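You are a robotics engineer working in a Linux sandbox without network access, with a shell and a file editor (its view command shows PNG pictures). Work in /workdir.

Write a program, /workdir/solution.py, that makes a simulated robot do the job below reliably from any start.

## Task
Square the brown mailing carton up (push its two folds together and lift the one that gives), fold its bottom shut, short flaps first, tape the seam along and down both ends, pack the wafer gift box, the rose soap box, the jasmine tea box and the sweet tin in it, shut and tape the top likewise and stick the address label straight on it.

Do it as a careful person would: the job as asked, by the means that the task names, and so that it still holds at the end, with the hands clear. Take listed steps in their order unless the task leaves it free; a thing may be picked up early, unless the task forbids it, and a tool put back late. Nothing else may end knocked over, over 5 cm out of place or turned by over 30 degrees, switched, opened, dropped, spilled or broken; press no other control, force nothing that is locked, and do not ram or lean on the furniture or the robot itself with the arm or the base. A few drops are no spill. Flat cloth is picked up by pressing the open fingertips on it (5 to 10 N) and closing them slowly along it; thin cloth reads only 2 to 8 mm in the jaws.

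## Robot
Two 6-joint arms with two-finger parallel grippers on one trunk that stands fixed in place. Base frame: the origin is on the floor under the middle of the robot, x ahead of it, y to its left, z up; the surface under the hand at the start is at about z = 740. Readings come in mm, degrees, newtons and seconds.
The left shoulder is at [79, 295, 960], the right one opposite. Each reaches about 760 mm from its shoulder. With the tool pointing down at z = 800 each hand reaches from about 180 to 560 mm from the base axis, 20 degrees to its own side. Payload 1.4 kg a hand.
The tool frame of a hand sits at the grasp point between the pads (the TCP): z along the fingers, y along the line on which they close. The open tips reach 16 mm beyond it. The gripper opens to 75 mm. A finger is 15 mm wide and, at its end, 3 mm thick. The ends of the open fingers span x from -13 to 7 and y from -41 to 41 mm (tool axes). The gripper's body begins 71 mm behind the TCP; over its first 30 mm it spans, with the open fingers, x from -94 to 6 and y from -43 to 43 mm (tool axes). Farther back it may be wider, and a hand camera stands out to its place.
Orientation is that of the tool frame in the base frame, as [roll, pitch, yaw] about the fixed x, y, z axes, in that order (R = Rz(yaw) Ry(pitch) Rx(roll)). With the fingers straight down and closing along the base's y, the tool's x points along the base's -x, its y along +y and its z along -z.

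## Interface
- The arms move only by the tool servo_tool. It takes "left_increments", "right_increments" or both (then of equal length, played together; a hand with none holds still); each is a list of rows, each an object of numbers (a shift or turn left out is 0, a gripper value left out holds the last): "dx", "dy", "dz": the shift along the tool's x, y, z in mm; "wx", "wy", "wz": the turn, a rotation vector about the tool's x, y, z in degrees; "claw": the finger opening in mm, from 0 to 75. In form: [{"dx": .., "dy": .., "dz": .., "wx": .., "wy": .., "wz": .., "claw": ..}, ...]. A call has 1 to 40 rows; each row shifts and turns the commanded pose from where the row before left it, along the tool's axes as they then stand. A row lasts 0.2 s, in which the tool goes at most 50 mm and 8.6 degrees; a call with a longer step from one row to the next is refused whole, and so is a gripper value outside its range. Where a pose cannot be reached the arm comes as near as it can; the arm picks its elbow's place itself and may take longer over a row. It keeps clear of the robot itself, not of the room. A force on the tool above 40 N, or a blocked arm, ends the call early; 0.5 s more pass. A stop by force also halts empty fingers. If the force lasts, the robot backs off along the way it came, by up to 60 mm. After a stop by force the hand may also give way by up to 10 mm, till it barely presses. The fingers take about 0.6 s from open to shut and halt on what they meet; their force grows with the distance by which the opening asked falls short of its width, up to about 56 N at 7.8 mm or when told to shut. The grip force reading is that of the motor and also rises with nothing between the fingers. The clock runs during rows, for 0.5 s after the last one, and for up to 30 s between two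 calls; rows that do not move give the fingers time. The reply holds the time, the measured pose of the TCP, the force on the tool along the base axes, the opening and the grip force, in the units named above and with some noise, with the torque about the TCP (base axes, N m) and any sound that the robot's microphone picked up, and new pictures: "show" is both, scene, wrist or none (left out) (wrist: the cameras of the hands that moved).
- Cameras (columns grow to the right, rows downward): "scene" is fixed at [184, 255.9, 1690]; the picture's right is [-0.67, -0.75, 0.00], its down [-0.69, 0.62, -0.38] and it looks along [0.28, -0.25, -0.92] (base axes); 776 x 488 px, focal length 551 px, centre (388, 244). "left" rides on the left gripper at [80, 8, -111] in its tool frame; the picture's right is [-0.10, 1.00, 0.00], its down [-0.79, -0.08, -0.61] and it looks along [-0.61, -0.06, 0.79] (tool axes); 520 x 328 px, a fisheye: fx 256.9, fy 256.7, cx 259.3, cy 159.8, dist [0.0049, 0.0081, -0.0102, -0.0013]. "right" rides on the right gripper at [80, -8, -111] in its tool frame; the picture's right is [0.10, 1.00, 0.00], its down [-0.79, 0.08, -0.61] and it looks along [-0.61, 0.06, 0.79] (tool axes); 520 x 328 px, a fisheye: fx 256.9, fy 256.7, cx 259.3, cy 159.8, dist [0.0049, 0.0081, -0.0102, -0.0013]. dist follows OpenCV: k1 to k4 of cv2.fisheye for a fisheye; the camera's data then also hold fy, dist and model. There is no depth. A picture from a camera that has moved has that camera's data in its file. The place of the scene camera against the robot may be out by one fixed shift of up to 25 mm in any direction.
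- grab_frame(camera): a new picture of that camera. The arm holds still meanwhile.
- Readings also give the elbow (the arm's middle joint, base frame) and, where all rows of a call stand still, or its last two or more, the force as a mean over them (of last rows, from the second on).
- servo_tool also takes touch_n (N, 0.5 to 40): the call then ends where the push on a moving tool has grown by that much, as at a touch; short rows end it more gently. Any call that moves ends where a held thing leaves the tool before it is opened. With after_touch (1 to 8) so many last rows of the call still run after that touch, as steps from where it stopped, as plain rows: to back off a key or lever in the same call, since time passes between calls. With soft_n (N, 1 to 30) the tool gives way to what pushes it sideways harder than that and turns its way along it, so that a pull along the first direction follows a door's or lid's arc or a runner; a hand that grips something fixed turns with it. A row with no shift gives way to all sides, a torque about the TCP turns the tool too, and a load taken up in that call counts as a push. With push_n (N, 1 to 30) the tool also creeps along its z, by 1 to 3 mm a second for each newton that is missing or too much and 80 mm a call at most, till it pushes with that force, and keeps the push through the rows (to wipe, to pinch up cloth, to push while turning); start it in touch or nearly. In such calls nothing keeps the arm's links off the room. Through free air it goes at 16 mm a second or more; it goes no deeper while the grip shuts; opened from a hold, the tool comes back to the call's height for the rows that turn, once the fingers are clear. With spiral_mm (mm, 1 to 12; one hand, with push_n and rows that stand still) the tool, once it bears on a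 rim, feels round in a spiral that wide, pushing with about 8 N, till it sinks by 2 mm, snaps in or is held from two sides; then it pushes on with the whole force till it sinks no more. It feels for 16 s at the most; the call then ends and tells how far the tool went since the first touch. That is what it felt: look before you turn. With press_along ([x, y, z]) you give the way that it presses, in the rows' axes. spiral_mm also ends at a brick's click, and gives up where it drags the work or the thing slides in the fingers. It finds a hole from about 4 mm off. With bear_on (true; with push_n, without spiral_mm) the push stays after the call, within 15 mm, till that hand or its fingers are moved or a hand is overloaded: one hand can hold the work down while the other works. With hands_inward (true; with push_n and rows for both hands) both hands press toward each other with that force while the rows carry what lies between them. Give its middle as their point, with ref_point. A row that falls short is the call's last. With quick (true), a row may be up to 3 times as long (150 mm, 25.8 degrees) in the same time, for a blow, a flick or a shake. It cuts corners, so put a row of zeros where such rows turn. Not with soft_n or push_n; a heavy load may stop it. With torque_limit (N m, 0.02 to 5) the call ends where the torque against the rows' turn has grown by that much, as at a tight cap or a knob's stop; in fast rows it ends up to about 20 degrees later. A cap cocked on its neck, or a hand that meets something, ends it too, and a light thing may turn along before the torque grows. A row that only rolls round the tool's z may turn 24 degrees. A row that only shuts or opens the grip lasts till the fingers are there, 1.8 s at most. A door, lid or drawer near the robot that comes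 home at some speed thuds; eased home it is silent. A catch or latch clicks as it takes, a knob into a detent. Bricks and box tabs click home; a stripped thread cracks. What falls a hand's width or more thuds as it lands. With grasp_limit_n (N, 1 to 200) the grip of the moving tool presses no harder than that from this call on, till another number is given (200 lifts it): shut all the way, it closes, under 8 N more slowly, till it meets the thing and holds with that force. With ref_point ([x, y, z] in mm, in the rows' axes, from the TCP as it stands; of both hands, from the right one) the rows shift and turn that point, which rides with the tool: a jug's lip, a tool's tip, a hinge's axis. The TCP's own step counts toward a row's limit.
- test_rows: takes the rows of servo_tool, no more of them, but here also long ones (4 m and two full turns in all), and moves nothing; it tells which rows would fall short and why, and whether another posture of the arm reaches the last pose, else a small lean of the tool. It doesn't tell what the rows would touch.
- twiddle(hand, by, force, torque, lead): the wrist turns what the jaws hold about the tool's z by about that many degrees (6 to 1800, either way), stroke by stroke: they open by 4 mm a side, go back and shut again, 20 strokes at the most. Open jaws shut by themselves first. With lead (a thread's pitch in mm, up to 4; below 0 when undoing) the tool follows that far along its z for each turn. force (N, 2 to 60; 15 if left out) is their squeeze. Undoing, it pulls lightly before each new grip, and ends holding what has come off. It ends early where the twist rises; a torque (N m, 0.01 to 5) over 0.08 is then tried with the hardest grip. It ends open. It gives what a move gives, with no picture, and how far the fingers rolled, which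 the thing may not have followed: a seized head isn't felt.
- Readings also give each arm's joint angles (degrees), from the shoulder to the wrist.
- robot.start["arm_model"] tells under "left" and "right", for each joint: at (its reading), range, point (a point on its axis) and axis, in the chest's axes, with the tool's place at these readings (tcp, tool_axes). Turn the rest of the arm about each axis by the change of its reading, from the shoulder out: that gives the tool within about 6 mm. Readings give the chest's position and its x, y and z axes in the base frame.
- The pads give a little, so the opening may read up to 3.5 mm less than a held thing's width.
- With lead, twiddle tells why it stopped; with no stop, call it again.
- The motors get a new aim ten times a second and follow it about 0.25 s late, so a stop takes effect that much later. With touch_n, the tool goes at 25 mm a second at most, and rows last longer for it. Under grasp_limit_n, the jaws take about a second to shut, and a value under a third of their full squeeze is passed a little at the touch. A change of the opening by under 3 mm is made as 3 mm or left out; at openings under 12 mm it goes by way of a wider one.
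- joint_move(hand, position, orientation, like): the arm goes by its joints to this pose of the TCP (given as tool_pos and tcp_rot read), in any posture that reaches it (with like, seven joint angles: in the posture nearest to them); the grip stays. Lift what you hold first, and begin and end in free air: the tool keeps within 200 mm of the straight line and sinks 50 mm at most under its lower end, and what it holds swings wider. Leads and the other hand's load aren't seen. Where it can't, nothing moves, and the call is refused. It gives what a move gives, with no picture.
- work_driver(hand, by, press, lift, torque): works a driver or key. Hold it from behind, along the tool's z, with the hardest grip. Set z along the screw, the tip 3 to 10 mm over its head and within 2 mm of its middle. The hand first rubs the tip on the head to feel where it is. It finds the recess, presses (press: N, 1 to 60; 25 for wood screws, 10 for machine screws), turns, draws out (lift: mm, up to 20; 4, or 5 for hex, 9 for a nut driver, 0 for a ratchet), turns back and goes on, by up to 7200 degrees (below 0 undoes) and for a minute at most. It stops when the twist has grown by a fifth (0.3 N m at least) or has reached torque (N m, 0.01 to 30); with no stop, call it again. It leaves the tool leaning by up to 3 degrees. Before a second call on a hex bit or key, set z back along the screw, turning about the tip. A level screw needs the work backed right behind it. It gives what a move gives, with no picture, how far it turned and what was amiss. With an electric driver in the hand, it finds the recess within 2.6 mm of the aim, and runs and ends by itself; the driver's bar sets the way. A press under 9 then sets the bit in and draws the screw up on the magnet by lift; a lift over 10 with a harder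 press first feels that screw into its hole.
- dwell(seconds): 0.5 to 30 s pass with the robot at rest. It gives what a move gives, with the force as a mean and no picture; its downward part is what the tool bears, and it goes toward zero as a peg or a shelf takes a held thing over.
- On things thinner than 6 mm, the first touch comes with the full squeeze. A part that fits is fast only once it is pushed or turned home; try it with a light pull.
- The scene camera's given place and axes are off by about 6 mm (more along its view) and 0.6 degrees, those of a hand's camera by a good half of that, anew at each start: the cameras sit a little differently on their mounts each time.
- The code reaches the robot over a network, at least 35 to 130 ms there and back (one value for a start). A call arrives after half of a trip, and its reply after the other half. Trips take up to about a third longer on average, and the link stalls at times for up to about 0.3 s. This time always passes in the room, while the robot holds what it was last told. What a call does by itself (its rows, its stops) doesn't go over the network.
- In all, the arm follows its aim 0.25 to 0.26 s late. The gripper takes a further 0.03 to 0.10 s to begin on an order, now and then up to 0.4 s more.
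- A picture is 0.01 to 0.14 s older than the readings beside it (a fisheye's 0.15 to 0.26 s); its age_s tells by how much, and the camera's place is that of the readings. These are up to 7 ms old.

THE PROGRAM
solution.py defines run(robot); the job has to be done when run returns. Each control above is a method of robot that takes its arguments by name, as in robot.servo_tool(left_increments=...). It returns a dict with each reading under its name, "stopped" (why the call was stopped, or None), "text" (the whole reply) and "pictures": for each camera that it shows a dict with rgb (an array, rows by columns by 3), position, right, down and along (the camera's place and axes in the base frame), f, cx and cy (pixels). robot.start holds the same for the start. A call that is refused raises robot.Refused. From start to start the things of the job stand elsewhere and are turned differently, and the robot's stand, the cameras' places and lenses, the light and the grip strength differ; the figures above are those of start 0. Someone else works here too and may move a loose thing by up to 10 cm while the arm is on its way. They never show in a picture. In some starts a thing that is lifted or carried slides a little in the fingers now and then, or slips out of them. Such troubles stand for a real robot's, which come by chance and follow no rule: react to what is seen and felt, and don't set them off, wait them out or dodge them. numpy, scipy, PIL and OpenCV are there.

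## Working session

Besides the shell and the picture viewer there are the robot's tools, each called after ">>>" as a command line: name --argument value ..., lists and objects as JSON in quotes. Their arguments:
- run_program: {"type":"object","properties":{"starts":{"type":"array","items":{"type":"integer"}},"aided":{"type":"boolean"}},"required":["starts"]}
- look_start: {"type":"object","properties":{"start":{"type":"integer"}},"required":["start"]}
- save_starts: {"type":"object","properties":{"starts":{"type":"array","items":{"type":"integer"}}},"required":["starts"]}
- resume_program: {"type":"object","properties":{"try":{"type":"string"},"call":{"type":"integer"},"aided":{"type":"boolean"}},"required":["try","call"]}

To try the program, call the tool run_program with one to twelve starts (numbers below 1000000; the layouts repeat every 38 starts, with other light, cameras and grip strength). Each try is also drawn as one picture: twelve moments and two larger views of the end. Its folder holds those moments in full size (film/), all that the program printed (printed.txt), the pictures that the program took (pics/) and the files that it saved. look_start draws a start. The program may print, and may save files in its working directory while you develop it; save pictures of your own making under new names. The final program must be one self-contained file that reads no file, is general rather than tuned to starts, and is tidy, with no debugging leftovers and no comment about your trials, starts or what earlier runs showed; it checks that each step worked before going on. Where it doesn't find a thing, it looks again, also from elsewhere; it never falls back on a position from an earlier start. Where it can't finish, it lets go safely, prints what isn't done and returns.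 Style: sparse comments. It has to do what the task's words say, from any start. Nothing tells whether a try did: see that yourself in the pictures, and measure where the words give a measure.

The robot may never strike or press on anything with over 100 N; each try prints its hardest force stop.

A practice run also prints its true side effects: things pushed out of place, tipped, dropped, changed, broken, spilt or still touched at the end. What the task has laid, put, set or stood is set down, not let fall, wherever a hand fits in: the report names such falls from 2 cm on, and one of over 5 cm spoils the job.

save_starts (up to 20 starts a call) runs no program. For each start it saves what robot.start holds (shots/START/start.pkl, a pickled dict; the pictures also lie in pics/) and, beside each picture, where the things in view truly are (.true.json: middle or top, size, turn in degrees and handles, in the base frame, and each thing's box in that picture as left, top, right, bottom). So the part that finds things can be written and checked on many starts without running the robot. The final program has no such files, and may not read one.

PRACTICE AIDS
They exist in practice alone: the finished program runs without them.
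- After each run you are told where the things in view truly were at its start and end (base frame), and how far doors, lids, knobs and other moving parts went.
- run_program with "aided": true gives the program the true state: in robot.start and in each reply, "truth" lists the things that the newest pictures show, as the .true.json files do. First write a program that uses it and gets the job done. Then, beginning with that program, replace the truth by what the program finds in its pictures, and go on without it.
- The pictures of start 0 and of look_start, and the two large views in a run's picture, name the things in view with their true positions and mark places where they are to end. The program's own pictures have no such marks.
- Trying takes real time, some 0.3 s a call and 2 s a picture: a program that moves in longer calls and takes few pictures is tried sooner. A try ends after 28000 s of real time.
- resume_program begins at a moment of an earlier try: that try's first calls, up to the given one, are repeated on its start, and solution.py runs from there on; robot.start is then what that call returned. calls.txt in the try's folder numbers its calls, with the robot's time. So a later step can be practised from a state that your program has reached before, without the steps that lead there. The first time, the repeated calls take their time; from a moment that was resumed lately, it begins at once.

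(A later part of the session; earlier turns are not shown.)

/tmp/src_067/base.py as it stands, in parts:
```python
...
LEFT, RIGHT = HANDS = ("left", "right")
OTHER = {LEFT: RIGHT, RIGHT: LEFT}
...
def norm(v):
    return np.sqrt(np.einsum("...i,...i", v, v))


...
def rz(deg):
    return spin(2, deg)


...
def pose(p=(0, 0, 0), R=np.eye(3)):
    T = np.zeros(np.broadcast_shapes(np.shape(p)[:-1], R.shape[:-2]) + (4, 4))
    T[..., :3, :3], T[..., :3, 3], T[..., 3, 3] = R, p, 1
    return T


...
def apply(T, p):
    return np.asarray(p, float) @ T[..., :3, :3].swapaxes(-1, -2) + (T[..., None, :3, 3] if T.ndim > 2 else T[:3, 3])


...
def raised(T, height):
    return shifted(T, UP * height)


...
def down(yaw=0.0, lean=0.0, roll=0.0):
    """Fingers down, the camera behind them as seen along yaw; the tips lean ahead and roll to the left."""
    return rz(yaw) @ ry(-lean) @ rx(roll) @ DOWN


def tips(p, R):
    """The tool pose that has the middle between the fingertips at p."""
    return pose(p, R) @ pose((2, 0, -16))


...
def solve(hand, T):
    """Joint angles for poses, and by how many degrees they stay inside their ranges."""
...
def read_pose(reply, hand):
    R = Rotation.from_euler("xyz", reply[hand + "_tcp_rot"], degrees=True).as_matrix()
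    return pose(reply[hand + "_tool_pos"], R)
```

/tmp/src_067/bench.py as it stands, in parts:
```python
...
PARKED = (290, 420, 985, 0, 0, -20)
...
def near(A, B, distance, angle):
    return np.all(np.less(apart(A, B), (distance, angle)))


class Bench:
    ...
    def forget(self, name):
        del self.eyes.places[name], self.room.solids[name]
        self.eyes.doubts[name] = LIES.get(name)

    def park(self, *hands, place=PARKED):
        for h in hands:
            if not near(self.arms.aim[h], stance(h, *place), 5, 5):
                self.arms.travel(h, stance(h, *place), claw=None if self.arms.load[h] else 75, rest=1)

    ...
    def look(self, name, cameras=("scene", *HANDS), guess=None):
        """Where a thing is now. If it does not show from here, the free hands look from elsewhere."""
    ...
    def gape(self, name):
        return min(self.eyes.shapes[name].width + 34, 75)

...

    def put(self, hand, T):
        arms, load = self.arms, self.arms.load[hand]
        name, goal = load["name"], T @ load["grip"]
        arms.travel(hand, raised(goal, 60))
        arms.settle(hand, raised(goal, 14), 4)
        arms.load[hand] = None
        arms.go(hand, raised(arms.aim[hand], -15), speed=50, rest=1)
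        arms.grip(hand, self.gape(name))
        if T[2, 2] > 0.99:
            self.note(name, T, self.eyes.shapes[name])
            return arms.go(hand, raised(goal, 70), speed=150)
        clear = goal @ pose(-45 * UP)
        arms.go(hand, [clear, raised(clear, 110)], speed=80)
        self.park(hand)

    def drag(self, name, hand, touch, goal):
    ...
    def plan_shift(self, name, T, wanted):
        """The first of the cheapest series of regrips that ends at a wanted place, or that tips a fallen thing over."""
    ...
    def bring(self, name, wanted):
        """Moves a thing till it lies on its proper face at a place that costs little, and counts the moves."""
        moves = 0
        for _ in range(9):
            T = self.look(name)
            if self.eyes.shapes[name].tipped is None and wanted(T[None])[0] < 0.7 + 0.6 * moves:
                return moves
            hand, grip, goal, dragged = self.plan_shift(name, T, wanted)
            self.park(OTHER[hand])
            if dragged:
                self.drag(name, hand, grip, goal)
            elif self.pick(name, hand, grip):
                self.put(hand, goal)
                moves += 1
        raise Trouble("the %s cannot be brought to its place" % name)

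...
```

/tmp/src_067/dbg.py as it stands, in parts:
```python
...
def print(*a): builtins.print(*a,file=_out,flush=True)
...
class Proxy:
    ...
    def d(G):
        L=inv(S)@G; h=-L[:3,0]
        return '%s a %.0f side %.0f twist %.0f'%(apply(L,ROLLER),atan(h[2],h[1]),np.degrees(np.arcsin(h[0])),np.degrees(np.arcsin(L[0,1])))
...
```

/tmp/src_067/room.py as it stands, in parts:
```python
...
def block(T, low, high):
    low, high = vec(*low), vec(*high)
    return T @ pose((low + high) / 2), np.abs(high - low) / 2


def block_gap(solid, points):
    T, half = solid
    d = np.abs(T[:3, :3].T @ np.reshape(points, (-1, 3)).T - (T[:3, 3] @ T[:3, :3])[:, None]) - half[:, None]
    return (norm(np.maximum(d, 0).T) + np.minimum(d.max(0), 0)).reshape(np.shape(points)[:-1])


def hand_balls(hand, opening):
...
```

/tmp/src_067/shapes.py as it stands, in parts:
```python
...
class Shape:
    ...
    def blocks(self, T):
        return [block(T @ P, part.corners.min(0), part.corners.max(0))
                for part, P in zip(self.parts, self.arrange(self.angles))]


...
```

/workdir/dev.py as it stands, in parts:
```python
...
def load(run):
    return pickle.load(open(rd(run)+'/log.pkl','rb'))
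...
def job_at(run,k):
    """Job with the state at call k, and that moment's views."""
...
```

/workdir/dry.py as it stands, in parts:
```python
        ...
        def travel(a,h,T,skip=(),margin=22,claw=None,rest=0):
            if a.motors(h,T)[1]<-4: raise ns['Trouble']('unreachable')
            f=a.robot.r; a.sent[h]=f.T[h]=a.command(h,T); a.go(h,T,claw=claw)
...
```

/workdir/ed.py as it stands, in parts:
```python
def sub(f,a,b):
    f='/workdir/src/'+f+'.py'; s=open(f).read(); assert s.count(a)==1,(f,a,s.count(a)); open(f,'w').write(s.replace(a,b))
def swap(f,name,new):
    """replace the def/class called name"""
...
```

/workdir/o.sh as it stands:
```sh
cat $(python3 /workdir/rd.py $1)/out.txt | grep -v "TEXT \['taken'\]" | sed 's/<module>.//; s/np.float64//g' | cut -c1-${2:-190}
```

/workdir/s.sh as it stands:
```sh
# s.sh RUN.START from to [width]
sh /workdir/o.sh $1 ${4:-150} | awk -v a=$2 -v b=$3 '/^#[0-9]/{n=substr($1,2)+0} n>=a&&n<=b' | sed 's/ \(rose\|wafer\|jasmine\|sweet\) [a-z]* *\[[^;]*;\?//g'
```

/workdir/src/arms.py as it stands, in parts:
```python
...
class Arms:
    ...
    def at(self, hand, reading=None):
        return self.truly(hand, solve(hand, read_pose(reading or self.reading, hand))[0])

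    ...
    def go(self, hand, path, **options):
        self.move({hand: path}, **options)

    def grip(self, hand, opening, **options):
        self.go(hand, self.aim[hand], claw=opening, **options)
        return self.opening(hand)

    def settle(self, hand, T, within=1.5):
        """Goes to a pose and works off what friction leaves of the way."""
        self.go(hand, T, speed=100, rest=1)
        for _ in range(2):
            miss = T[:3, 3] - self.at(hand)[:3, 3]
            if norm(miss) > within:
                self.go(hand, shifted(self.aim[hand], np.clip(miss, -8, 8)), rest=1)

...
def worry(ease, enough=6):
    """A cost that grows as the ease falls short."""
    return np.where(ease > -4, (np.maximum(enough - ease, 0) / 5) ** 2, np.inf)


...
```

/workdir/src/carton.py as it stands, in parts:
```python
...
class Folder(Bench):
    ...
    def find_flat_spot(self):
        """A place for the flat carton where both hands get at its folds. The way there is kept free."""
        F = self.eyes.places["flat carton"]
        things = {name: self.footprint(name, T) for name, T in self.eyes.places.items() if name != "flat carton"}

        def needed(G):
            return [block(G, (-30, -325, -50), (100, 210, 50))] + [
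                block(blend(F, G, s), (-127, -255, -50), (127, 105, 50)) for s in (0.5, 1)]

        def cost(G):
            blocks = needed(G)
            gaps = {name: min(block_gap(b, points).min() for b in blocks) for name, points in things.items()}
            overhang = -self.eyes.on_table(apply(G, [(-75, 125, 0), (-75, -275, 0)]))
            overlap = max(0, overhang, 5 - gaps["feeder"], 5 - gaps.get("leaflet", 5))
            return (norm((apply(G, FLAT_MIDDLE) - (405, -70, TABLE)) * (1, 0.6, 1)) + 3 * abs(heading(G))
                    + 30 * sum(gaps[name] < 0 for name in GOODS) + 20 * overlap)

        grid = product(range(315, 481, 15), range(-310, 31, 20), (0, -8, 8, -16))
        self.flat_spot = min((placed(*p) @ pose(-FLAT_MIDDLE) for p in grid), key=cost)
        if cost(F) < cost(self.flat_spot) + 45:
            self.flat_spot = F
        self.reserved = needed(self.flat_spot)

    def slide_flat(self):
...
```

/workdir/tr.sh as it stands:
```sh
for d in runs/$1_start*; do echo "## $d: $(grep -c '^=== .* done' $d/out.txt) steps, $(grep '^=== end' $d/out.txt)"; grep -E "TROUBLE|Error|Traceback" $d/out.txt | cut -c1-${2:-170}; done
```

```bash
cd /workdir && sh tr.sh 068
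```

```text
## runs/068_start12: 7 steps, === end at call 976
=== TROUBLE in seal: the gun slipped out of the fingers [tape/travel] at call 309
=== TROUBLE in pack: the wafer gift box cannot be brought to its place [bring] at call 551
=== TROUBLE in pack: the wafer gift box cannot be brought to its place [bring] at call 637
=== TROUBLE in pack: the wafer gift box cannot be brought to its place [bring] at call 723
=== TROUBLE in pack: the wafer gift box cannot be brought to its place [bring] at call 804
=== TROUBLE in pack: the wafer gift box cannot be brought to its place [bring] at call 890
=== TROUBLE in pack: the wafer gift box cannot be brought to its place [bring] at call 976
## runs/068_start14: 16 steps, === end at call 691
=== TROUBLE in pack: the wafer gift box slipped out of the fingers [bring/put/travel] at call 224
=== TROUBLE in seal: the gun slipped out of the fingers [tack/take_gun/pick] at call 490
## runs/068_start16: 8 steps, === end at call 805
=== TROUBLE in pack: the rose soap box cannot be brought to its place [bring] at call 342
=== TROUBLE in pack: the rose soap box cannot be brought to its place [bring] at call 430
=== TROUBLE in pack: the rose soap box cannot be brought to its place [bring] at call 518
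=== TROUBLE in pack: the rose soap box cannot be brought to its place [bring] at call 606
=== TROUBLE in pack: the rose soap box cannot be brought to its place [bring] at call 694
=== TROUBLE in pack: stopped in row 9 (left hand): the force on the tool passed its limit at 40 N (the readings are from after the stop); the commanded pose is now the me
=== TROUBLE in pack: stopped in row 8 (left hand): the force on the tool passed its limit at 40 N (the readings are from after the stop); the commanded pose is now the me
## runs/068_start2: 13 steps, === end at call 662
=== TROUBLE in square_up: the carton did not give [] at call 64
=== TROUBLE in label: a pose was out of reach [take_label/settle] at call 597
=== TROUBLE in label: a pose was out of reach [take_label/settle] at call 610
=== TROUBLE in label: a pose was out of reach [take_label/settle] at call 623
=== TROUBLE in label: a pose was out of reach [take_label/settle] at call 636
=== TROUBLE in label: a pose was out of reach [take_label/settle] at call 649
=== TROUBLE in label: a pose was out of reach [take_label/settle] at call 662
## runs/068_start20: 1 steps, === end at call 87
=== TROUBLE in make_room: a pose was out of reach [bring/pick] at call 9
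=== TROUBLE in make_room: a pose was out of reach [bring/pick] at call 22
=== TROUBLE in make_room: a pose was out of reach [bring/pick] at call 35
=== TROUBLE in make_room: a pose was out of reach [bring/pick] at call 48
=== TROUBLE in make_room: a pose was out of reach [bring/pick] at call 61
=== TROUBLE in make_room: a pose was out of reach [bring/pick] at call 74
=== TROUBLE in make_room: a pose was out of reach [bring/pick] at call 87
## runs/068_start22: 13 steps, === end at call 689
=== TROUBLE in label: a pose was out of reach [take_label/settle] at call 611
=== TROUBLE in label: a pose was out of reach [take_label/settle] at call 624
=== TROUBLE in label: a pose was out of reach [take_label/settle] at call 637
=== TROUBLE in label: a pose was out of reach [take_label/settle] at call 650
=== TROUBLE in label: a pose was out of reach [take_label/settle] at call 663
=== TROUBLE in label: a pose was out of reach [take_label/settle] at call 676
=== TROUBLE in label: a pose was out of reach [take_label/settle] at call 689
## runs/068_start25: 7 steps, === end at call 357 (no readings)
=== TROUBLE in pack: no room or reach to turn the carton [turn/choose/choose] at call 309 (no readings)
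=== TROUBLE in pack: no room or reach to turn the carton [turn/choose/choose] at call 317 (no readings)
=== TROUBLE in pack: no room or reach to turn the carton [turn/choose/choose] at call 325 (no readings)
=== TROUBLE in pack: no room or reach to turn the carton [turn/choose/choose] at call 333 (no readings)
=== TROUBLE in pack: no room or reach to turn the carton [turn/choose/choose] at call 341 (no readings)
=== TROUBLE in pack: no room or reach to turn the carton [turn/choose/choose] at call 349 (no readings)
=== TROUBLE in pack: no room or reach to turn the carton [turn/choose/choose] at call 357 (no readings)
## runs/068_start3: 4 steps, === end at call 299 (no readings)
=== TROUBLE in seal: a pose was out of reach [tack/take_gun/pick] at call 151
=== TROUBLE in seal: a pose was out of reach [tack/take_gun/pick] at call 201
=== TROUBLE in seal: a pose was out of reach [tack/take_gun/pick/hover/travel] at call 266
=== TROUBLE in seal: no room or reach to turn the carton [turn/choose/choose] at call 278 (no readings)
=== TROUBLE in seal: no room or reach to turn the carton [turn/choose/choose] at call 285 (no readings)
=== TROUBLE in seal: no room or reach to turn the carton [turn/choose/choose] at call 292 (no readings)
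=== TROUBLE in seal: no room or reach to turn the carton [turn/choose/choose] at call 299 (no readings)
## runs/068_start33: 7 steps, === end at call 441 (no readings)
=== TROUBLE in pack: stopped in row 6 (left hand): the force on the tool passed its limit at 63 N (the readings are from after the stop); the commanded pose is now the me
=== TROUBLE in pack: stopped in row 6 (left hand): the force on the tool passed its limit at 59 N (the readings are from after the stop); the commanded pose is now the me
=== TROUBLE in pack: the wafer gift box cannot be brought to its place [bring] at call 336
=== TROUBLE in pack: stopped in row 6 (left hand): the force on the tool passed its limit at 50 N (the readings are from after the stop); the commanded pose is now the me
=== TROUBLE in pack: no room or reach to move the wafer gift box [bring/plan_shift] at call 381 (no readings)
=== TROUBLE in pack: no room or reach to move the wafer gift box [bring/plan_shift] at call 411 (no readings)
=== TROUBLE in pack: no room or reach to move the wafer gift box [bring/plan_shift] at call 441 (no readings)
## runs/068_start34: 4 steps, === end at call 183 (no readings)
=== TROUBLE in make_room: the right hand cannot reach its place [slide_flat/park/travel] at call 23 (no readings)
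=== TROUBLE in make_room: the right hand cannot reach its place [slide_flat/park/travel] at call 37
=== TROUBLE in stand_up: the right hand cannot reach its place [carton/park/travel] at call 61
=== TROUBLE in seal: the right hand cannot reach its place [flaps/carton/park/travel] at call 90
=== TROUBLE in seal: the right hand cannot reach its place [flaps/carton/park/travel] at call 157
=== TROUBLE in seal: the right hand cannot reach its place [turn/carton/park/travel] at call 171
=== TROUBLE in seal: the right hand cannot reach its place [look_round/park/travel] at call 183 (no readings)
## runs/068_start7: 7 steps, === end at call 695
=== TROUBLE in square_up: the carton did not give [] at call 46
=== TROUBLE in pack: stopped in row 10 (left hand): the force on the tool passed its limit at 48 N (the readings are from after the stop); the commanded pose is now the m
=== TROUBLE in pack: the wafer gift box cannot be brought to its place [bring] at call 355
=== TROUBLE in pack: the wafer gift box cannot be brought to its place [bring] at call 441
=== TROUBLE in pack: the wafer gift box cannot be brought to its place [bring] at call 522
=== TROUBLE in pack: the wafer gift box cannot be brought to its place [bring] at call 608
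=== TROUBLE in pack: the wafer gift box cannot be brought to its place [bring] at call 695
## runs/068_start8: 16 steps, === end at call 686
```

```bash
cd /workdir
sh s.sh 68.12 462 482 170 | cut -c1-150 | grep -v "^    T" | head -24; sh s.sh 68.33 225 240 260 | grep -v "^    T" | tail -22 | cut -c1-200
```

```text
#464 park/travel l t 860.6 [416 399 976] e [ -4  -1 -10] F [-1.   0.4  0.3] op 74.5
#465 park/travel r t 862.4 [ 421 -401  984] e [ 1 -1 -1] F [-0.4  1.  -0.6] op 74.5
   carton [(163, 0.49, 52, 0), (155, 0.47, 47, 0), (134, 0.41, 46, 0)] [407 -20] 113 [ 0 -3 -1  0  1]
=== 6 stand_up ['top'] done at call 468 (no readings)
#469 park/travel l t 867.7 [291 417 979] e [ 1 -3 -6] F [2.9 2.2 0.8] op 74.5
#470 park/travel r t 869.6 [ 295 -419  985] e [5 1 0] F [-1.8 -0.1 -0.5] op 74.5
   gun [(224, 0.9, 56, 0)] [ 509 -456] 48 []
   wafer gift box [(115, 0.82, 70, 0)] [707 214] 26 []
   rose soap box [(125, 0.96, 110, 0)] [ 712 -160] 15 []
   jasmine tea box [(53, 0.88, 54, 0)] [677  -1] -37 []
  
   feeder [(110, 0.88, 18, 0)] [520 128] -28 []
   wafer gift box [(115, 0.82, 70, 0)] [707 214] 26 []
   shift wafer gift box left drag cost 4.8 [707 214] 26 -> [590 245] 26 z [ 0.4 -0.7 -0.6]
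#474 hover/travel l t 875.4 [694 224 839] e [ -1   1 -13] F [-2.1  0.8  0.4] op 23.8
   wafer gift box [(48, 0.71, 52, 0)] [714 212] 21 []
#477 bring/drag l t 878.3 [705 220 779] e [24 -4 33] F [-2.   0.9  4.9] op 23.8
#478 bring/drag l t 881.5 [557 253 748] e [ 8 -3 -2] F [ 1.8 -0.9  1. ] op 23.8
#479 bring/drag l t 883.6 [575 253 835] e [ -4  -1 -17] F [ 2.4  0.1 -2. ] op 23.8
   wafer gift box [(103, 0.69, 74, 0), (100, 0.67, 74, 0), (99, 0.66, 74, 0)] [712 214] 27 []
   shift wafer gift box left drag cost 4.8 [712 214] 27 -> [590 245] 27 z [ 0.4 -0.7 -0.6]
   shift wafer gift box left drag cost 3.8 [753 191] -70 -> [660 140] -70 z [ 0.   0.8 -0.6]
#230 hover/travel l t 479.1 [734 173 867] e [ -6 -14  15] F [-4.3  1.4 -0.4] op 24.2
   wafer gift box [(38, 0.68, 34, 0), (35, 0.56, 36, 0), (26, 0.48, 49, 0)] [751 190] -68 []
#233 bring/drag l t 482.3 [732 175 803] e [ 21 -15  60] F [-5.4  1.4  5.9] op 24.2
#234 bring/drag l t 484.0 [694 158 773] e [75 23 28] F [ 3.5 -0.7 -1. ] op 24.2
  TEXT ['stopped in row 6 (left hand): the force on the tool passed its limit at 63 N (the readings are from after the stop); the commanded pose is now the measured one']
=== TROUBLE in pack: stopped in row 6 (left hand): the force on the tool passed its limit at 63 N (the readings are from after the stop); the commanded pose is now the measured one [bring/drag] at cal
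#235 steps/let_go r t 484.8 [ 299 -425  981] e [ 4 -4  0] F [0.3 0.5 0.9] op 75.0
#236 steps/let_go l t 485.7 [694 159 771] e [-10 -11  11] F [0.9 0.3 0.1] op 24.2
   chose back off 28.2 T(684,163,814,-160) (1, 0.0s)
#237 steps/let_go l t 487.2 [676 151 819] e [ -9 -12   5] F [ 3.7 -1.2 -1.2] op 24.2
#238 park/travel l t 491.5 [285 425 983] e [-5  5 -2] F [3.4 1.5 1.4] op 75.0
#239 park/travel r t 492.5 [ 296 -425  982] e [ 6 -5 -2] F [-0.8 -0.4 -1. ] op 75.0
=== 7 pack ['wafer gift box'] round at call 241
   gun [(221, 0.89, 69, 0)] [ 441 -419] 43 []
   wafer gift box [(125, 1.0, 70, 0)] [754 191] -70 []
   rose soap box [(112, 0.84, 115, 0)] [ 679 -163] 21 []
   jasmine tea box [(51, 0.88, 55, 0)] [729 -64] 32 []
  
   feeder [(170, 0.96, 29, 0)] [505 224] -9 []
   wafer gift box [(125, 1.0, 70, 0)] [754 191] -70 []
   shift wafer gift box left drag cost 3.9 [754 191] -70 -> [660 140] -70 z [ 0.   0.8 -0.6]
```

```bash
cd /workdir && sed -n '/def pick/,/def let_go/p' /tmp/src_064/bench.py; grep -h "shift .*\(wafer\|rose\|jasm\|sweet\)" runs/06[1-4]*/out.txt | grep -i "nudge\|low\|drag" | head
```

```text
    def pick(self, name, plan, alone=True):
        """For the thing's place, plan gives the hand, its grip in the thing's frame, and how far to lift."""
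        arms = self.arms
        for _ in range(5):
            planned, shape = self.eyes.places[name], self.eyes.shapes[name]
            hand, grip, lift = plan(planned)
            if alone:
                self.park(OTHER[hand])
            arms.travel(hand, raised(planned @ grip, 70), claw=75, rest=1)
            seen = self.look(name, ("scene", hand))
            if not near(seen, planned, 20, 10) or self.eyes.shapes[name] is not shape:
                continue
            if not near(arms.aim[hand], planned @ grip, 75, 5):
                arms.travel(hand, raised(seen @ grip, 70))
            arms.go(hand, raised(seen @ grip, 42), claw=self.gape(name), speed=100)
            arms.settle(hand, seen @ grip, 2.5)
            if near(arms.at(hand), seen @ grip, 7, 6) and -5 < arms.grip(hand, 0, grasp_limit_n=shape.squeeze) - shape.width < 12:
                arms.load[hand] = dict(shape.load(grip), name=name, taken=seen)
                self.homes.setdefault(name, seen)
                self.forget(name)
                arms.go(hand, raised(seen @ grip, lift), speed=100)
                return hand
            arms.grip(hand, 75)
            arms.go(hand, raised(seen @ grip, 70), speed=100)
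            self.look(name, ("scene", hand))
        raise Trouble("the %s cannot be gripped" % name)

    def put(self, hand, T, drag=False):
        arms, load = self.arms, self.arms.load[hand]
        name, goal = load["name"], T @ load["grip"]
        if drag:
            arms.go(hand, raised(goal, 6), speed=60, turn=25)
        else:
            arms.travel(hand, raised(goal, 60))
            arms.settle(hand, raised(goal, 14), 4)
        arms.load[hand] = None
        arms.go(hand, raised(arms.aim[hand], -7 if drag else -15), speed=50, rest=1)
        arms.grip(hand, self.gape(name))
        if T[2, 2] > 0.99:
            self.note(name, T, self.eyes.shapes[name])
            return arms.go(hand, raised(goal, 70), speed=150)
        clear = goal @ pose(-45 * UP)
        arms.go(hand, [clear, raised(clear, 110)], speed=80)
        self.park(hand)

    def grips(self, name, askew=False):
        """Grips in the thing's frame that keep clear of it, with what speaks against each."""
        shape = self.eyes.shapes[name]
        slants = [(-30, -20, -10, 0, 10, 20, 30), (-24, -12, 0, 12, 24)] if askew else [[0], [0]]
        hold, turn, lean, roll, skew = np.array(list(product(range(len(shape.holds)), shape.turns, (-15, 0, 12, 25, 38, 50), *slants))).T
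        grips = tips(np.array(shape.holds)[hold], down(skew + turn * (hold == 0), lean, roll))
        grips = pose(R=rz(turn * (hold > 0))) @ grips
        balls = hand_balls(RIGHT, self.gape(name))
        clear = np.min([block_gap(b, apply(grips, balls[:, :3])) - balls[:, 3] for b in shape.blocks(pose())], (0, -1)) > -3
        return grips[clear], (0.3 * hold + np.abs(lean - 12) / 200 + 1.5 * askew + (roll ** 2 + skew ** 2) / 900)[clear]

    def plan_shift(self, name, T, wanted):
        """The first of the cheapest series of regrips that ends at a wanted place, or that tips a fallen thing over."""
        tipped = self.eyes.shapes[name].tipped
        places = placed(*np.mgrid[100:700:35, -700:560:35, 0:360:15].reshape(3, -1))
        crowded = worry(self.room_for(name, places) / 3 - (4 if tipped is None else 10), 5)
        places, crowded = places[crowded < np.inf], crowded[crowded < np.inf]
        if tipped is None:
            places, crowded = np.vstack([places, [self.homes.get(name, T)]]), np.r_[crowded, 3]
            to_go = crowded + wanted(places)
        else:
            places, crowded, to_go = np.vstack([places, places @ tipped]), np.r_[crowded, crowded], np.r_[crowded + np.inf, crowded]
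        ways = [(h, grip, cost, worry(self.grip_ease(name, h, places @ grip))) for h in HANDS for grip, cost in zip(*self.grips(name))]
        for _, _, cost, strain in ways * 3:
            to_go = np.minimum(to_go, crowded + strain + 1 + cost + (strain + to_go).min())
        far = norm(places[:, :2, 3] - T[:2, 3]) + 1.5 * norm(rotvec(T[:3, :3].T @ places[:, :3, :3]))
        to_go += far / 1500
        moves = [(cost + worry(self.grip_ease(name, h, T @ grip)) + strain + to_go, places, h, grip, False) for h, grip, cost, strain in ways]
        close = (far < 130) & (places[:, 2, 2] > 0.99)
        grips, costs = self.grips(name, askew=True)
        for h in HANDS if close.any() else ():
            first = costs + worry(self.grip_ease(name, h, T @ grips))
            moves += [(first[k] + worry(self.grip_ease(name, h, places[close] @ grips[k])) + to_go[close], places[close], h, grips[k], True)
                      for k in np.argsort(first)[:25]]
        totals, places, hand, grip, drag = min(moves, key=lambda move: move[0].min())
        print('   shift', name, hand, 'drag' * drag, 'cost %.1f' % totals.min(), np.int_(T[:2, 3]), int(heading(T)), '->', np.int_(places[totals.argmin()][:2, 3]), int(heading(places[totals.argmin()])), 'z', grip[:3, 2])
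        if totals.min() == np.inf:
            raise Trouble("no room or reach to move the " + name)
        return hand, grip, places[totals.argmin()], drag

    def bring(self, name, wanted):
        """Moves a thing till it lies on its proper face at a place that costs little. Grips that are askew only drag it."""
        def plan(T):
            hand, grip, *move[:] = self.plan_shift(name, T, wanted)
            return hand, grip, 6 if move[1] else 60

        move = []
        for moves in range(7):
            T = self.look(name)
            if self.eyes.shapes[name].tipped is None and wanted(T[None])[0] < 0.7 + 0.6 * moves:
                return moves
            self.put(self.pick(name, plan), *move)
        raise Trouble("the %s cannot be brought to its place" % name)

    def let_go(self):
   shift rose soap box right drag cost 3.2 [602 -73] 14 -> [ 625 -140] 14 z [ 0.4  0.3 -0.9]
   shift wafer gift box left drag cost 3.8 [705  30] 103 -> [625  70] 119 z [-0.6 -0.5 -0.6]
   shift jasmine tea box right drag cost 3.2 [599 -70] 22 -> [ 590 -175] 14 z [ 0.4  0.3 -0.9]
   shift jasmine tea box left drag cost 5.2 [711  75] 89 -> [695  70] 135 z [-0.7 -0.5 -0.6]
   shift wafer gift box left drag cost 2.8 [631 236] -81 -> [590 245] -75 z [ 0.4  0.2 -0.9]
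   shift rose soap box right drag cost 3.2 [602 -74] 14 -> [ 625 -140] 14 z [ 0.4  0.3 -0.9]
   shift jasmine tea box left drag cost 3.0 [656 105] -13 -> [625 105] 0 z [ 0.6  0.1 -0.8]
   shift wafer gift box left drag cost 2.8 [631 236] -81 -> [590 245] -75 z [ 0.4  0.2 -0.9]
   shift rose soap box right drag cost 3.7 [646 -69] 84 -> [660 -70] 45 z [ 0.6 -0.3 -0.8]
   shift jasmine tea box left drag cost 3.2 [636  27] 14 -> [590  70] -14 z [ 0.6 -0.3 -0.8]
```

```bash
cd /workdir && export OMP_NUM_THREADS=1 && cat > /tmp/e.py <<'E'
from ed import *
swap('bench','hover','')
swap('bench','drag','')
swap('bench','drags','')
swap('bench','pick','''
    def pick(self, name, hand, grip, lift=60):
        """Takes a thing by a grip in its own frame, unless a look from above shows that it has been moved."""
        arms, planned, shape = self.arms, self.eyes.places[name], self.eyes.shapes[name]
        arms.travel(hand, raised(planned @ grip, 70), claw=75, rest=1)
        T = self.look(name, ("scene", hand))
        if not near(T, planned, 20, 10) or self.eyes.shapes[name] is not shape:
            return False
        if not near(arms.aim[hand], planned @ grip, 75, 5):
            arms.travel(hand, raised(T @ grip, 70))
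        arms.go(hand, raised(T @ grip, 42), claw=self.gape(name), speed=100)
        arms.settle(hand, T @ grip, 2.5)
        if near(arms.at(hand), T @ grip, 7, 6) and -5 < arms.grip(hand, 0, grasp_limit_n=shape.squeeze) - shape.width < 12:
            arms.load[hand] = dict(shape.load(grip), name=name, taken=T)
            self.homes.setdefault(name, T)
            self.forget(name)
        else:
            arms.grip(hand, 75)
        arms.go(hand, raised(T @ grip, lift if arms.load[hand] else 70), speed=100)
        return bool(arms.load[hand])
''')
sub('bench','''    def put(self, hand, T):''','''    def put(self, hand, T, drag=False):''')
sub('bench','''        arms.travel(hand, raised(goal, 60))
        arms.settle(hand, raised(goal, 14), 4)
        arms.load[hand] = None
        arms.go(hand, raised(arms.aim[hand], -15), speed=50, rest=1)
''','''        if drag:
            arms.go(hand, raised(goal, 6), speed=60, turn=25)
        else:
            arms.travel(hand, raised(goal, 60))
            arms.settle(hand, raised(goal, 14), 4)
        arms.load[hand] = None
        arms.go(hand, raised(arms.aim[hand], -7 if drag else -15), speed=50, rest=1)
''')
swap('bench','grips','''
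    def grips(self, name, askew=False):
        """Grips in the thing's frame that keep clear of it, with what speaks against each."""
        shape = self.eyes.shapes[name]
        slants = [(-30, -20, -10, 0, 10, 20, 30), (-24, -12, 0, 12, 24)] if askew else [[0], [0]]
        hold, turn, lean, roll, skew = np.array(list(product(range(len(shape.holds)), shape.turns, (-15, 0, 12, 25, 38, 50), *slants))).T
        grips = pose(R=rz(turn * (hold > 0))) @ tips(np.array(shape.holds)[hold], down(skew + turn * (hold == 0), lean, roll))
        balls = hand_balls(RIGHT, self.gape(name))
        clear = np.min([block_gap(b, apply(grips, balls[:, :3])) - balls[:, 3] for b in shape.blocks(pose())], (0, -1)) > -3
        return grips[clear], (0.3 * hold + np.abs(lean - 12) / 200 + 1.5 * askew + (roll ** 2 + skew ** 2) / 900)[clear]
''')
s=open('src/bench.py').read()
a=s.index('        ways = [(h, grip, cost, worry('); b=s.index('        totals, places, hand, grip, drag = min(')
o=open('/tmp/src_064/bench.py').read()
c=o.index('        ways = [(h, grip, cost, worry('); d=o.index('        totals, places, hand, grip, drag = min(')
s=s[:a]+o[c:d]+s[b:]
import re
s=re.sub(r'\n\n\n+    def ','\n\n    def ',s)
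open('src/bench.py','w').write(s)
sub('bench','''            hand, grip, goal, dragged = self.plan_shift(name, T, wanted)
            self.park(OTHER[hand])
            if dragged:
                self.drag(name, hand, grip, goal)
            elif self.pick(name, hand, grip):
                self.put(hand, goal)
''','''            hand, grip, goal, drag = self.plan_shift(name, T, wanted)
            self.park(OTHER[hand])
            if self.pick(name, hand, grip, 6 if drag else 60):
                self.put(hand, goal, drag)
''')
sub('bench','''at a place that costs little, and counts the moves."""''','''at a place that costs little. Grips that are askew only drag it."""''')
sub('carton','''        self.reserved = needed(self.flat_spot)
''','''        behind_carton = block(pose(self.spot[:3, 3]), (0, -65, -50), (180, 55, 50))
        self.reserved = needed(self.flat_spot) + [behind_carton]
''')
E
python3 - < /tmp/e.py
for r in 68.2:597 68.22:611 68.20:9 68.3:151; do sh s.sh ${r%:*} $((${r#*:}-1)) ${r#*:} 330 | grep "^#\|TEXT" | cut -c1-250; done; python3 - <<'E'
from dev import *
for run,k,h in (('68.2',597,LEFT),('68.22',611,LEFT),('68.20',9,RIGHT),('68.3',151,RIGHT),('68.3',266,RIGHT)):
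    j,V=job_at(run,k); a=j.arms
    out=[]
    for q in (solve(h,a.at(h))[0],solve(h,read_pose(a.reading,h))[0]):
        b=a.balls(h,q); G=[block_gap(x,b[0])-b[1] for x in j.room.solids['robot']]; i=int(np.argmin([g.min() for g in G])); n=G[i].argmin()
        out+=['solid',i,'gap',int(G[i].min()),'ball',n,np.int_(b[0][n]),'|']
    n=len(hand_balls(h,0)); d=norm(b[0][:n,None]-b[0][-3:])-b[1][:n,None]-b[1][-3:]
    print(run,*out,np.int_(q),'self',int(d.min()),'cam',np.int_(b[0][n-1]))
E
```

```text
#597 take_label/settle l t 1095.9 [233 251 851] e [-8 -5  4] F [-1.1 -0.2  1.3] op 71.7
  TEXT ["left hand out of reach, approached as far as the arm can: row 2 (row 2: the arm would meet the robot's body; short by 4.0 mm and 0.0 degrees)"]
#611 take_label/settle l t 1099.8 [229 274 850] e [-10  -9   3] F [-1.   0.9  0.6] op 71.0
  TEXT ["left hand out of reach, approached as far as the arm can: row 2 (row 2: the arm would meet the robot's body; short by 6.0 mm and 0.0 degrees)"]
#9 bring/pick r t 44.1 [ 136 -500  834] e [-11   1  24] F [1.5 0.6 1.2] op 56.0
  TEXT ["right hand out of reach, approached as far as the arm can: row 1 (row 1: the arm would meet the robot's body; short by 3.0 mm and 0.0 degrees)"]
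#151 take_gun/pick r t 293.9 [  14 -526  844] e [ 0  3 32] F [-0.4  0.5  0. ] op 55.9
  TEXT ["right hand out of reach, approached as far as the arm can: row 1 (row 1: the arm would meet the robot's body; short by 12.0 mm and 0.0 degrees)"]
68.2 solid 0 gap 1 ball 17 [187 207 867] | solid 0 gap -7 ball 17 [179 203 864] | [-53  21 134  51  51  10] self 24 cam [170 236 988]
68.22 solid 0 gap 0 ball 17 [186 233 868] | solid 0 gap -7 ball 17 [179 223 863] | [-49  19 137  49  50   9] self 16 cam [165 254 986]
68.20 solid 0 gap 30 ball 26 [  11 -444  871] | solid 3 gap 29 ball 30 [  54 -235 1209] | [-84 -18 159  16  57 -57] self 78 cam [  -1 -450  875]
68.3 solid 0 gap 39 ball 21 [ -64 -442  882] | solid 0 gap 39 ball 21 [ -66 -442  885] | [-126    6  138   40   70   75] self 121 cam [  54 -532  990]
68.3 solid 0 gap 33 ball 18 [ -45 -443  870] | solid 0 gap 33 ball 18 [ -46 -443  872] | [-125    3  140   41   69   69] self 111 cam [  68 -509  993]
```

```bash
cd /workdir && wc -l src/*.py && cat src/base.py src/room.py
```

```text
   177 src/arms.py
   203 src/base.py
   238 src/bench.py
   220 src/cam.py
   441 src/carton.py
   111 src/dbg.py
   155 src/eyes.py
    56 src/job.py
   135 src/label.py
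    73 src/pack.py
   102 src/room.py
   137 src/shapes.py
   147 src/tape.py
    51 src/truth.py
     1 src/x.py
  2247 total
"""Makes up a mailing carton, packs it, tapes it and labels it."""
from contextlib import suppress
from itertools import product

import cv2
import numpy as np
from scipy import ndimage
from scipy.optimize import least_squares
from scipy.sparse.csgraph import dijkstra
from scipy.spatial.transform import Rotation

LEFT, RIGHT = HANDS = ("left", "right")
OTHER = {LEFT: RIGHT, RIGHT: LEFT}
SIDE = {LEFT: 1.0, RIGHT: -1.0}
UP = np.array([0.0, 0.0, 1.0])
DOWN = np.diag([-1.0, 1.0, -1.0])
TABLE = 740.0


class Trouble(Exception):
    """A step did not work out."""


# ---------------------------------------------------------------- geometry

def vec(*a):
    return np.array(a, float)


def norm(v):
    return np.sqrt(np.einsum("...i,...i", v, v))


def unit(v):
    v = np.asarray(v, float)
    return v / np.maximum(norm(v), 1e-12)[..., None]


def cos(deg):
    return np.cos(np.radians(deg))


def sin(deg):
    return np.sin(np.radians(deg))


def atan(y, x):
    return np.degrees(np.arctan2(y, x))


def wrap(a, period=360.0):
    return (a + period / 2) % period - period / 2


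def spin(axis, deg):
    i, j = (axis + 1) % 3, (axis + 2) % 3
    R = np.zeros(np.shape(deg) + (3, 3))
    R[..., axis, axis] = 1
    R[..., i, i] = R[..., j, j] = cos(deg)
    R[..., j, i] = sin(deg)
    R[..., i, j] = -R[..., j, i]
    return R


def rx(deg):
    return spin(0, deg)


def ry(deg):
    return spin(1, deg)


def rz(deg):
    return spin(2, deg)


def turned(w):
    return Rotation.from_rotvec(np.radians(w)).as_matrix()


def rotvec(R):
    return np.degrees(Rotation.from_matrix(R).as_rotvec())


def pose(p=(0, 0, 0), R=np.eye(3)):
    T = np.zeros(np.broadcast_shapes(np.shape(p)[:-1], R.shape[:-2]) + (4, 4))
    T[..., :3, :3], T[..., :3, 3], T[..., 3, 3] = R, p, 1
    return T


def inv(T):
    return np.linalg.inv(T)


def apply(T, p):
    return np.asarray(p, float) @ T[..., :3, :3].swapaxes(-1, -2) + (T[..., None, :3, 3] if T.ndim > 2 else T[:3, 3])


def shifted(T, d):
    return pose(d) @ T


def raised(T, height):
    return shifted(T, UP * height)


def about(p, R):
    return pose(p, R) @ pose(-np.asarray(p, float))


def heading(T):
    return atan(T[1, 0], T[0, 0])


def placed(x, y, yaw):
    return pose(np.stack(np.broadcast_arrays(x, y, TABLE), -1), rz(yaw))


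def blend(A, B, s):
    s = np.asarray(s, float)[..., None]
    return pose(A[:3, 3] * (1 - s) + B[:3, 3] * s, A[:3, :3] @ turned(rotvec(A[:3, :3].T @ B[:3, :3]) * s))


def apart(A, B):
    return norm(A[:3, 3] - B[:3, 3]), norm(rotvec(A[:3, :3].T @ B[:3, :3]))


def axes(z, x):
    """Tool axes with the fingers along z and the camera's side as near to x as may be."""
    z = unit(z)
    x = unit(np.asarray(x, float) - z * np.dot(x, z))
    return np.column_stack([x, np.cross(z, x), z])


def down(yaw=0.0, lean=0.0, roll=0.0):
    """Fingers down, the camera behind them as seen along yaw; the tips lean ahead and roll to the left."""
    return rz(yaw) @ ry(-lean) @ rx(roll) @ DOWN


def tips(p, R):
    """The tool pose that has the middle between the fingertips at p."""
    return pose(p, R) @ pose((2, 0, -16))


# ---------------------------------------------------------------- arm model

UPPER, FORE, WRIST = 264.0, float(np.hypot(245, 60)), 74.0
FORE_BEND = atan(60, 245)
TOOL = vec(44, 0, 166.3)
Q_LOW = vec(-147, -87, 22, -87, 3, -116)
Q_HIGH = vec(147, 117, 174, 87, 177, 116)
STIFFNESS = vec(80, 80, 80, 10, 10, 10) * 1000 * np.pi / 180


def chain(hand, q):
    """Tool pose, and the place and axis of each joint."""
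    q1, q2, q3, q4, q5, q6 = np.moveaxis(np.asarray(q, float), -1, 0)
    R1 = rz(q1)
    base = vec(60, 300 * SIDE[hand], 960) + 0 * R1[..., 0]
    shoulder = base + 20 * R1[..., 0]
    elbow = shoulder + UPPER * (R1 @ ry(q2))[..., 2]
    wrist = elbow + FORE * (R1 @ ry(q2 + q3 - FORE_BEND))[..., 2]
    R4 = R1 @ ry(q2 + q3 + q4 - 180)
    cross = wrist - WRIST * R4[..., 2]
    R = R4 @ rx(90 - q5) @ rz(-q6) @ DOWN
    places = np.stack([base, shoulder, elbow, wrist, cross, cross], -2)
    turns = np.stack([R1[..., 2], R1[..., 1], R1[..., 1], R1[..., 1], -R4[..., 0], R[..., 2]], -2)
    return pose(cross + R @ TOOL, R), places, turns


def solve(hand, T):
    """Joint angles for poses, and by how many degrees they stay inside their ranges."""
    T = np.asarray(T)
    R = T[..., :3, :3]
    x, y, z = np.moveaxis(T[..., :3, 3] - R @ TOOL - vec(60, 300 * SIDE[hand], 960), -1, 0)
    q1 = atan(y, x)
    M = rz(-q1) @ R @ DOWN
    roll = np.degrees(np.arcsin(np.clip(-M[..., 1, 2], -1, 1)))
    pitch = wrap(atan(M[..., 0, 2], M[..., 2, 2]) + 60) - 60
    r, z = np.hypot(x, y) - 20 + WRIST * sin(pitch), z + WRIST * cos(pitch)
    reach = np.hypot(r, z)
    bend = np.degrees(np.arccos(np.clip((reach ** 2 - UPPER ** 2 - FORE ** 2) / (2 * UPPER * FORE), -1, cos(10))))
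    q2 = atan(r, z) - atan(FORE * sin(bend), UPPER + FORE * cos(bend))
    q3 = bend + FORE_BEND
    q = np.stack([q1, q2, q3, pitch + 180 - q2 - q3, 90 - roll, -atan(M[..., 1, 0], M[..., 1, 1])], -1)
    return q, np.minimum(np.minimum(q - Q_LOW, Q_HIGH - q).min(-1), (UPPER + FORE - 3 - reach) * 0.7)


def wind_up(hand, q, force, at):
    """How far the soft joints must be led for the tool to exert a force at one of its points."""
    T, places, turns = chain(hand, q)
    point = T[..., :3, 3] + T[..., :3, :3] @ np.asarray(at, float)
    return (turns * np.cross(point[..., None, :] - places, np.asarray(force, float))).sum(-1) / STIFFNESS


def pressing(hand, T, force, at=(-2, 0, 14)):
    q = solve(hand, T)[0]
    return chain(hand, q + wind_up(hand, q, force, at))[0]


def read_pose(reply, hand):
    R = Rotation.from_euler("xyz", reply[hand + "_tcp_rot"], degrees=True).as_matrix()
    return pose(reply[hand + "_tool_pos"], R)


# ---------------------------------------------------------------- clearance

HOLLOW = "carton's inside"


def block(T, low, high):
    low, high = vec(*low), vec(*high)
    return T @ pose((low + high) / 2), np.abs(high - low) / 2


def block_gap(solid, points):
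    T, half = solid
    d = np.abs(T[:3, :3].T @ np.reshape(points, (-1, 3)).T - (T[:3, 3] @ T[:3, :3])[:, None]) - half[:, None]
    return (norm(np.maximum(d, 0).T) + np.minimum(d.max(0), 0)).reshape(np.shape(points)[:-1])


def hand_balls(hand, opening):
    h, c = opening / 2, 8 * SIDE[hand]
    half = vec((-2, h + 2, 11, 5), (-5, h + 2, 0, 7), (-2, h + 4, -15, 8), (-22, h + 3, -15, 8), (-5, h + 7, -35, 11),
               (-42, h + 5, -36, 11), (-8, h + 9, -56, 15), (-75, h + 6, -58, 16), (-18, 22, -80, 23), (-72, 22, -80, 23),
               (-85, 47, -76, 12))
    middle = vec((-44, 0, -120, 32), (-44, 0, -175, 36), (20, c, -128, 9), (55, c, -128, 9), (88, c, -123, 19))
    return np.vstack([half, half * vec(1, -1, 1, 1), middle])


def arm_balls(hand, q, on_tool):
    """Middles and radii of balls that cover an arm and what rides on its tool."""
    T, places, turns = chain(hand, q)
    shoulder, elbow, wrist, cross = (places[..., i, :] for i in (1, 2, 3, 4))
    knee = elbow + 55 * np.cross(unit(wrist - elbow), turns[..., 2, :])
    ahead = -turns[..., 4, :]
    links = [(cross + 65 * ahead, 36), (wrist + 45 * ahead, 38), (wrist, 42), (elbow, 55)]
    links += [(wrist + (knee - wrist) * s, 38) for s in (0.2, 0.4, 0.6, 0.8)]
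    links += [(shoulder + (elbow - shoulder) * s, 52) for s in (0.25, 0.5, 0.75)]
    tool = np.einsum("...ij,nj->...ni", T[..., :3, :3], on_tool[:, :3]) + T[..., None, :3, 3]
    return (np.concatenate([tool, np.stack([p for p, _ in links], -2)], -2),
            np.concatenate([on_tool[:, 3], [r for _, r in links]]))


class Room:
    """What the arms must keep clear of."""

    def __init__(self):
        self.solids = {"table": [block(pose(), (100, -1200, 500), (1500, 1200, TABLE))],
                       "robot": [block(pose(), (-300, -395, 700), (172, 395, 864)),
                                 *(block(pose((60, y, 0)), (-50, -50, 800), (48, 50, 915)) for y in (-300, 300)),
                                 block(pose(), (-300, -170, 700), (0, 170, 1800))]}

    def gap(self, points, radii, skip=()):
        least = np.full(points.shape[:-2], 1e3)
        for name, solids in self.solids.items():
            if not name.startswith(tuple(skip)):
                for solid in solids:
                    least = np.minimum(least, (block_gap(solid, points) - radii).min(-1))
        return least


def balls_gap(a, b):
    squares = norm(a[0])[..., :, None] ** 2 + norm(b[0])[..., None, :] ** 2 - 2 * a[0] @ b[0].swapaxes(-1, -2)
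    return (np.sqrt(np.abs(squares)) - a[1][:, None] - b[1]).min((-1, -2))


def find_route(start, goal, gap, margin):
    """Joint waypoints from start to goal that keep the margin as well as the two ends allow."""
    scale = vec(7, 7, 6, 4.5, 3.5, 2.5)
    ends = np.array([start, goal])
    given = gap(ends) - 2

    def free(q):
        needed = (given + 0.12 * norm((q[:, None] - ends) * scale)).min(1)
        return gap(q) >= np.minimum(needed, margin)

    def linked(a, b):
        return free(np.linspace(a, b, int(norm((a - b) * scale) / 14) + 3)).all()

    if linked(start, goal):
        return [start, goal]
    rng = np.random.default_rng(0)
    for spread in (22, 35, 55):
        along = np.clip(rng.uniform(-0.3, 1.3, (500, 1)), 0, 1)
        q = start + (goal - start) * along + rng.normal(size=(500, 6)) * rng.uniform(0.15, 1, (500, 1)) * spread
        q = np.clip(q, Q_LOW + 4, Q_HIGH - 4)
        nodes = np.vstack([ends, q[free(q)][:200]])
        cost = norm((nodes[:, None] - nodes) * scale) + 15
        checked = set()
        for _ in range(500):
            length, before = dijkstra(cost, indices=0, return_predecessors=True)
            if not np.isfinite(length[1]):
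                break
            way = [1]
            while way[0]:
                way.insert(0, before[way[0]])
            for i, j in zip(way, way[1:]):
                if (i, j) not in checked and not linked(nodes[i], nodes[j]):
                    cost[i, j] = cost[j, i] = 0
                    break
                checked.add((i, j))
            else:
                return list(nodes[way])
    return None
```

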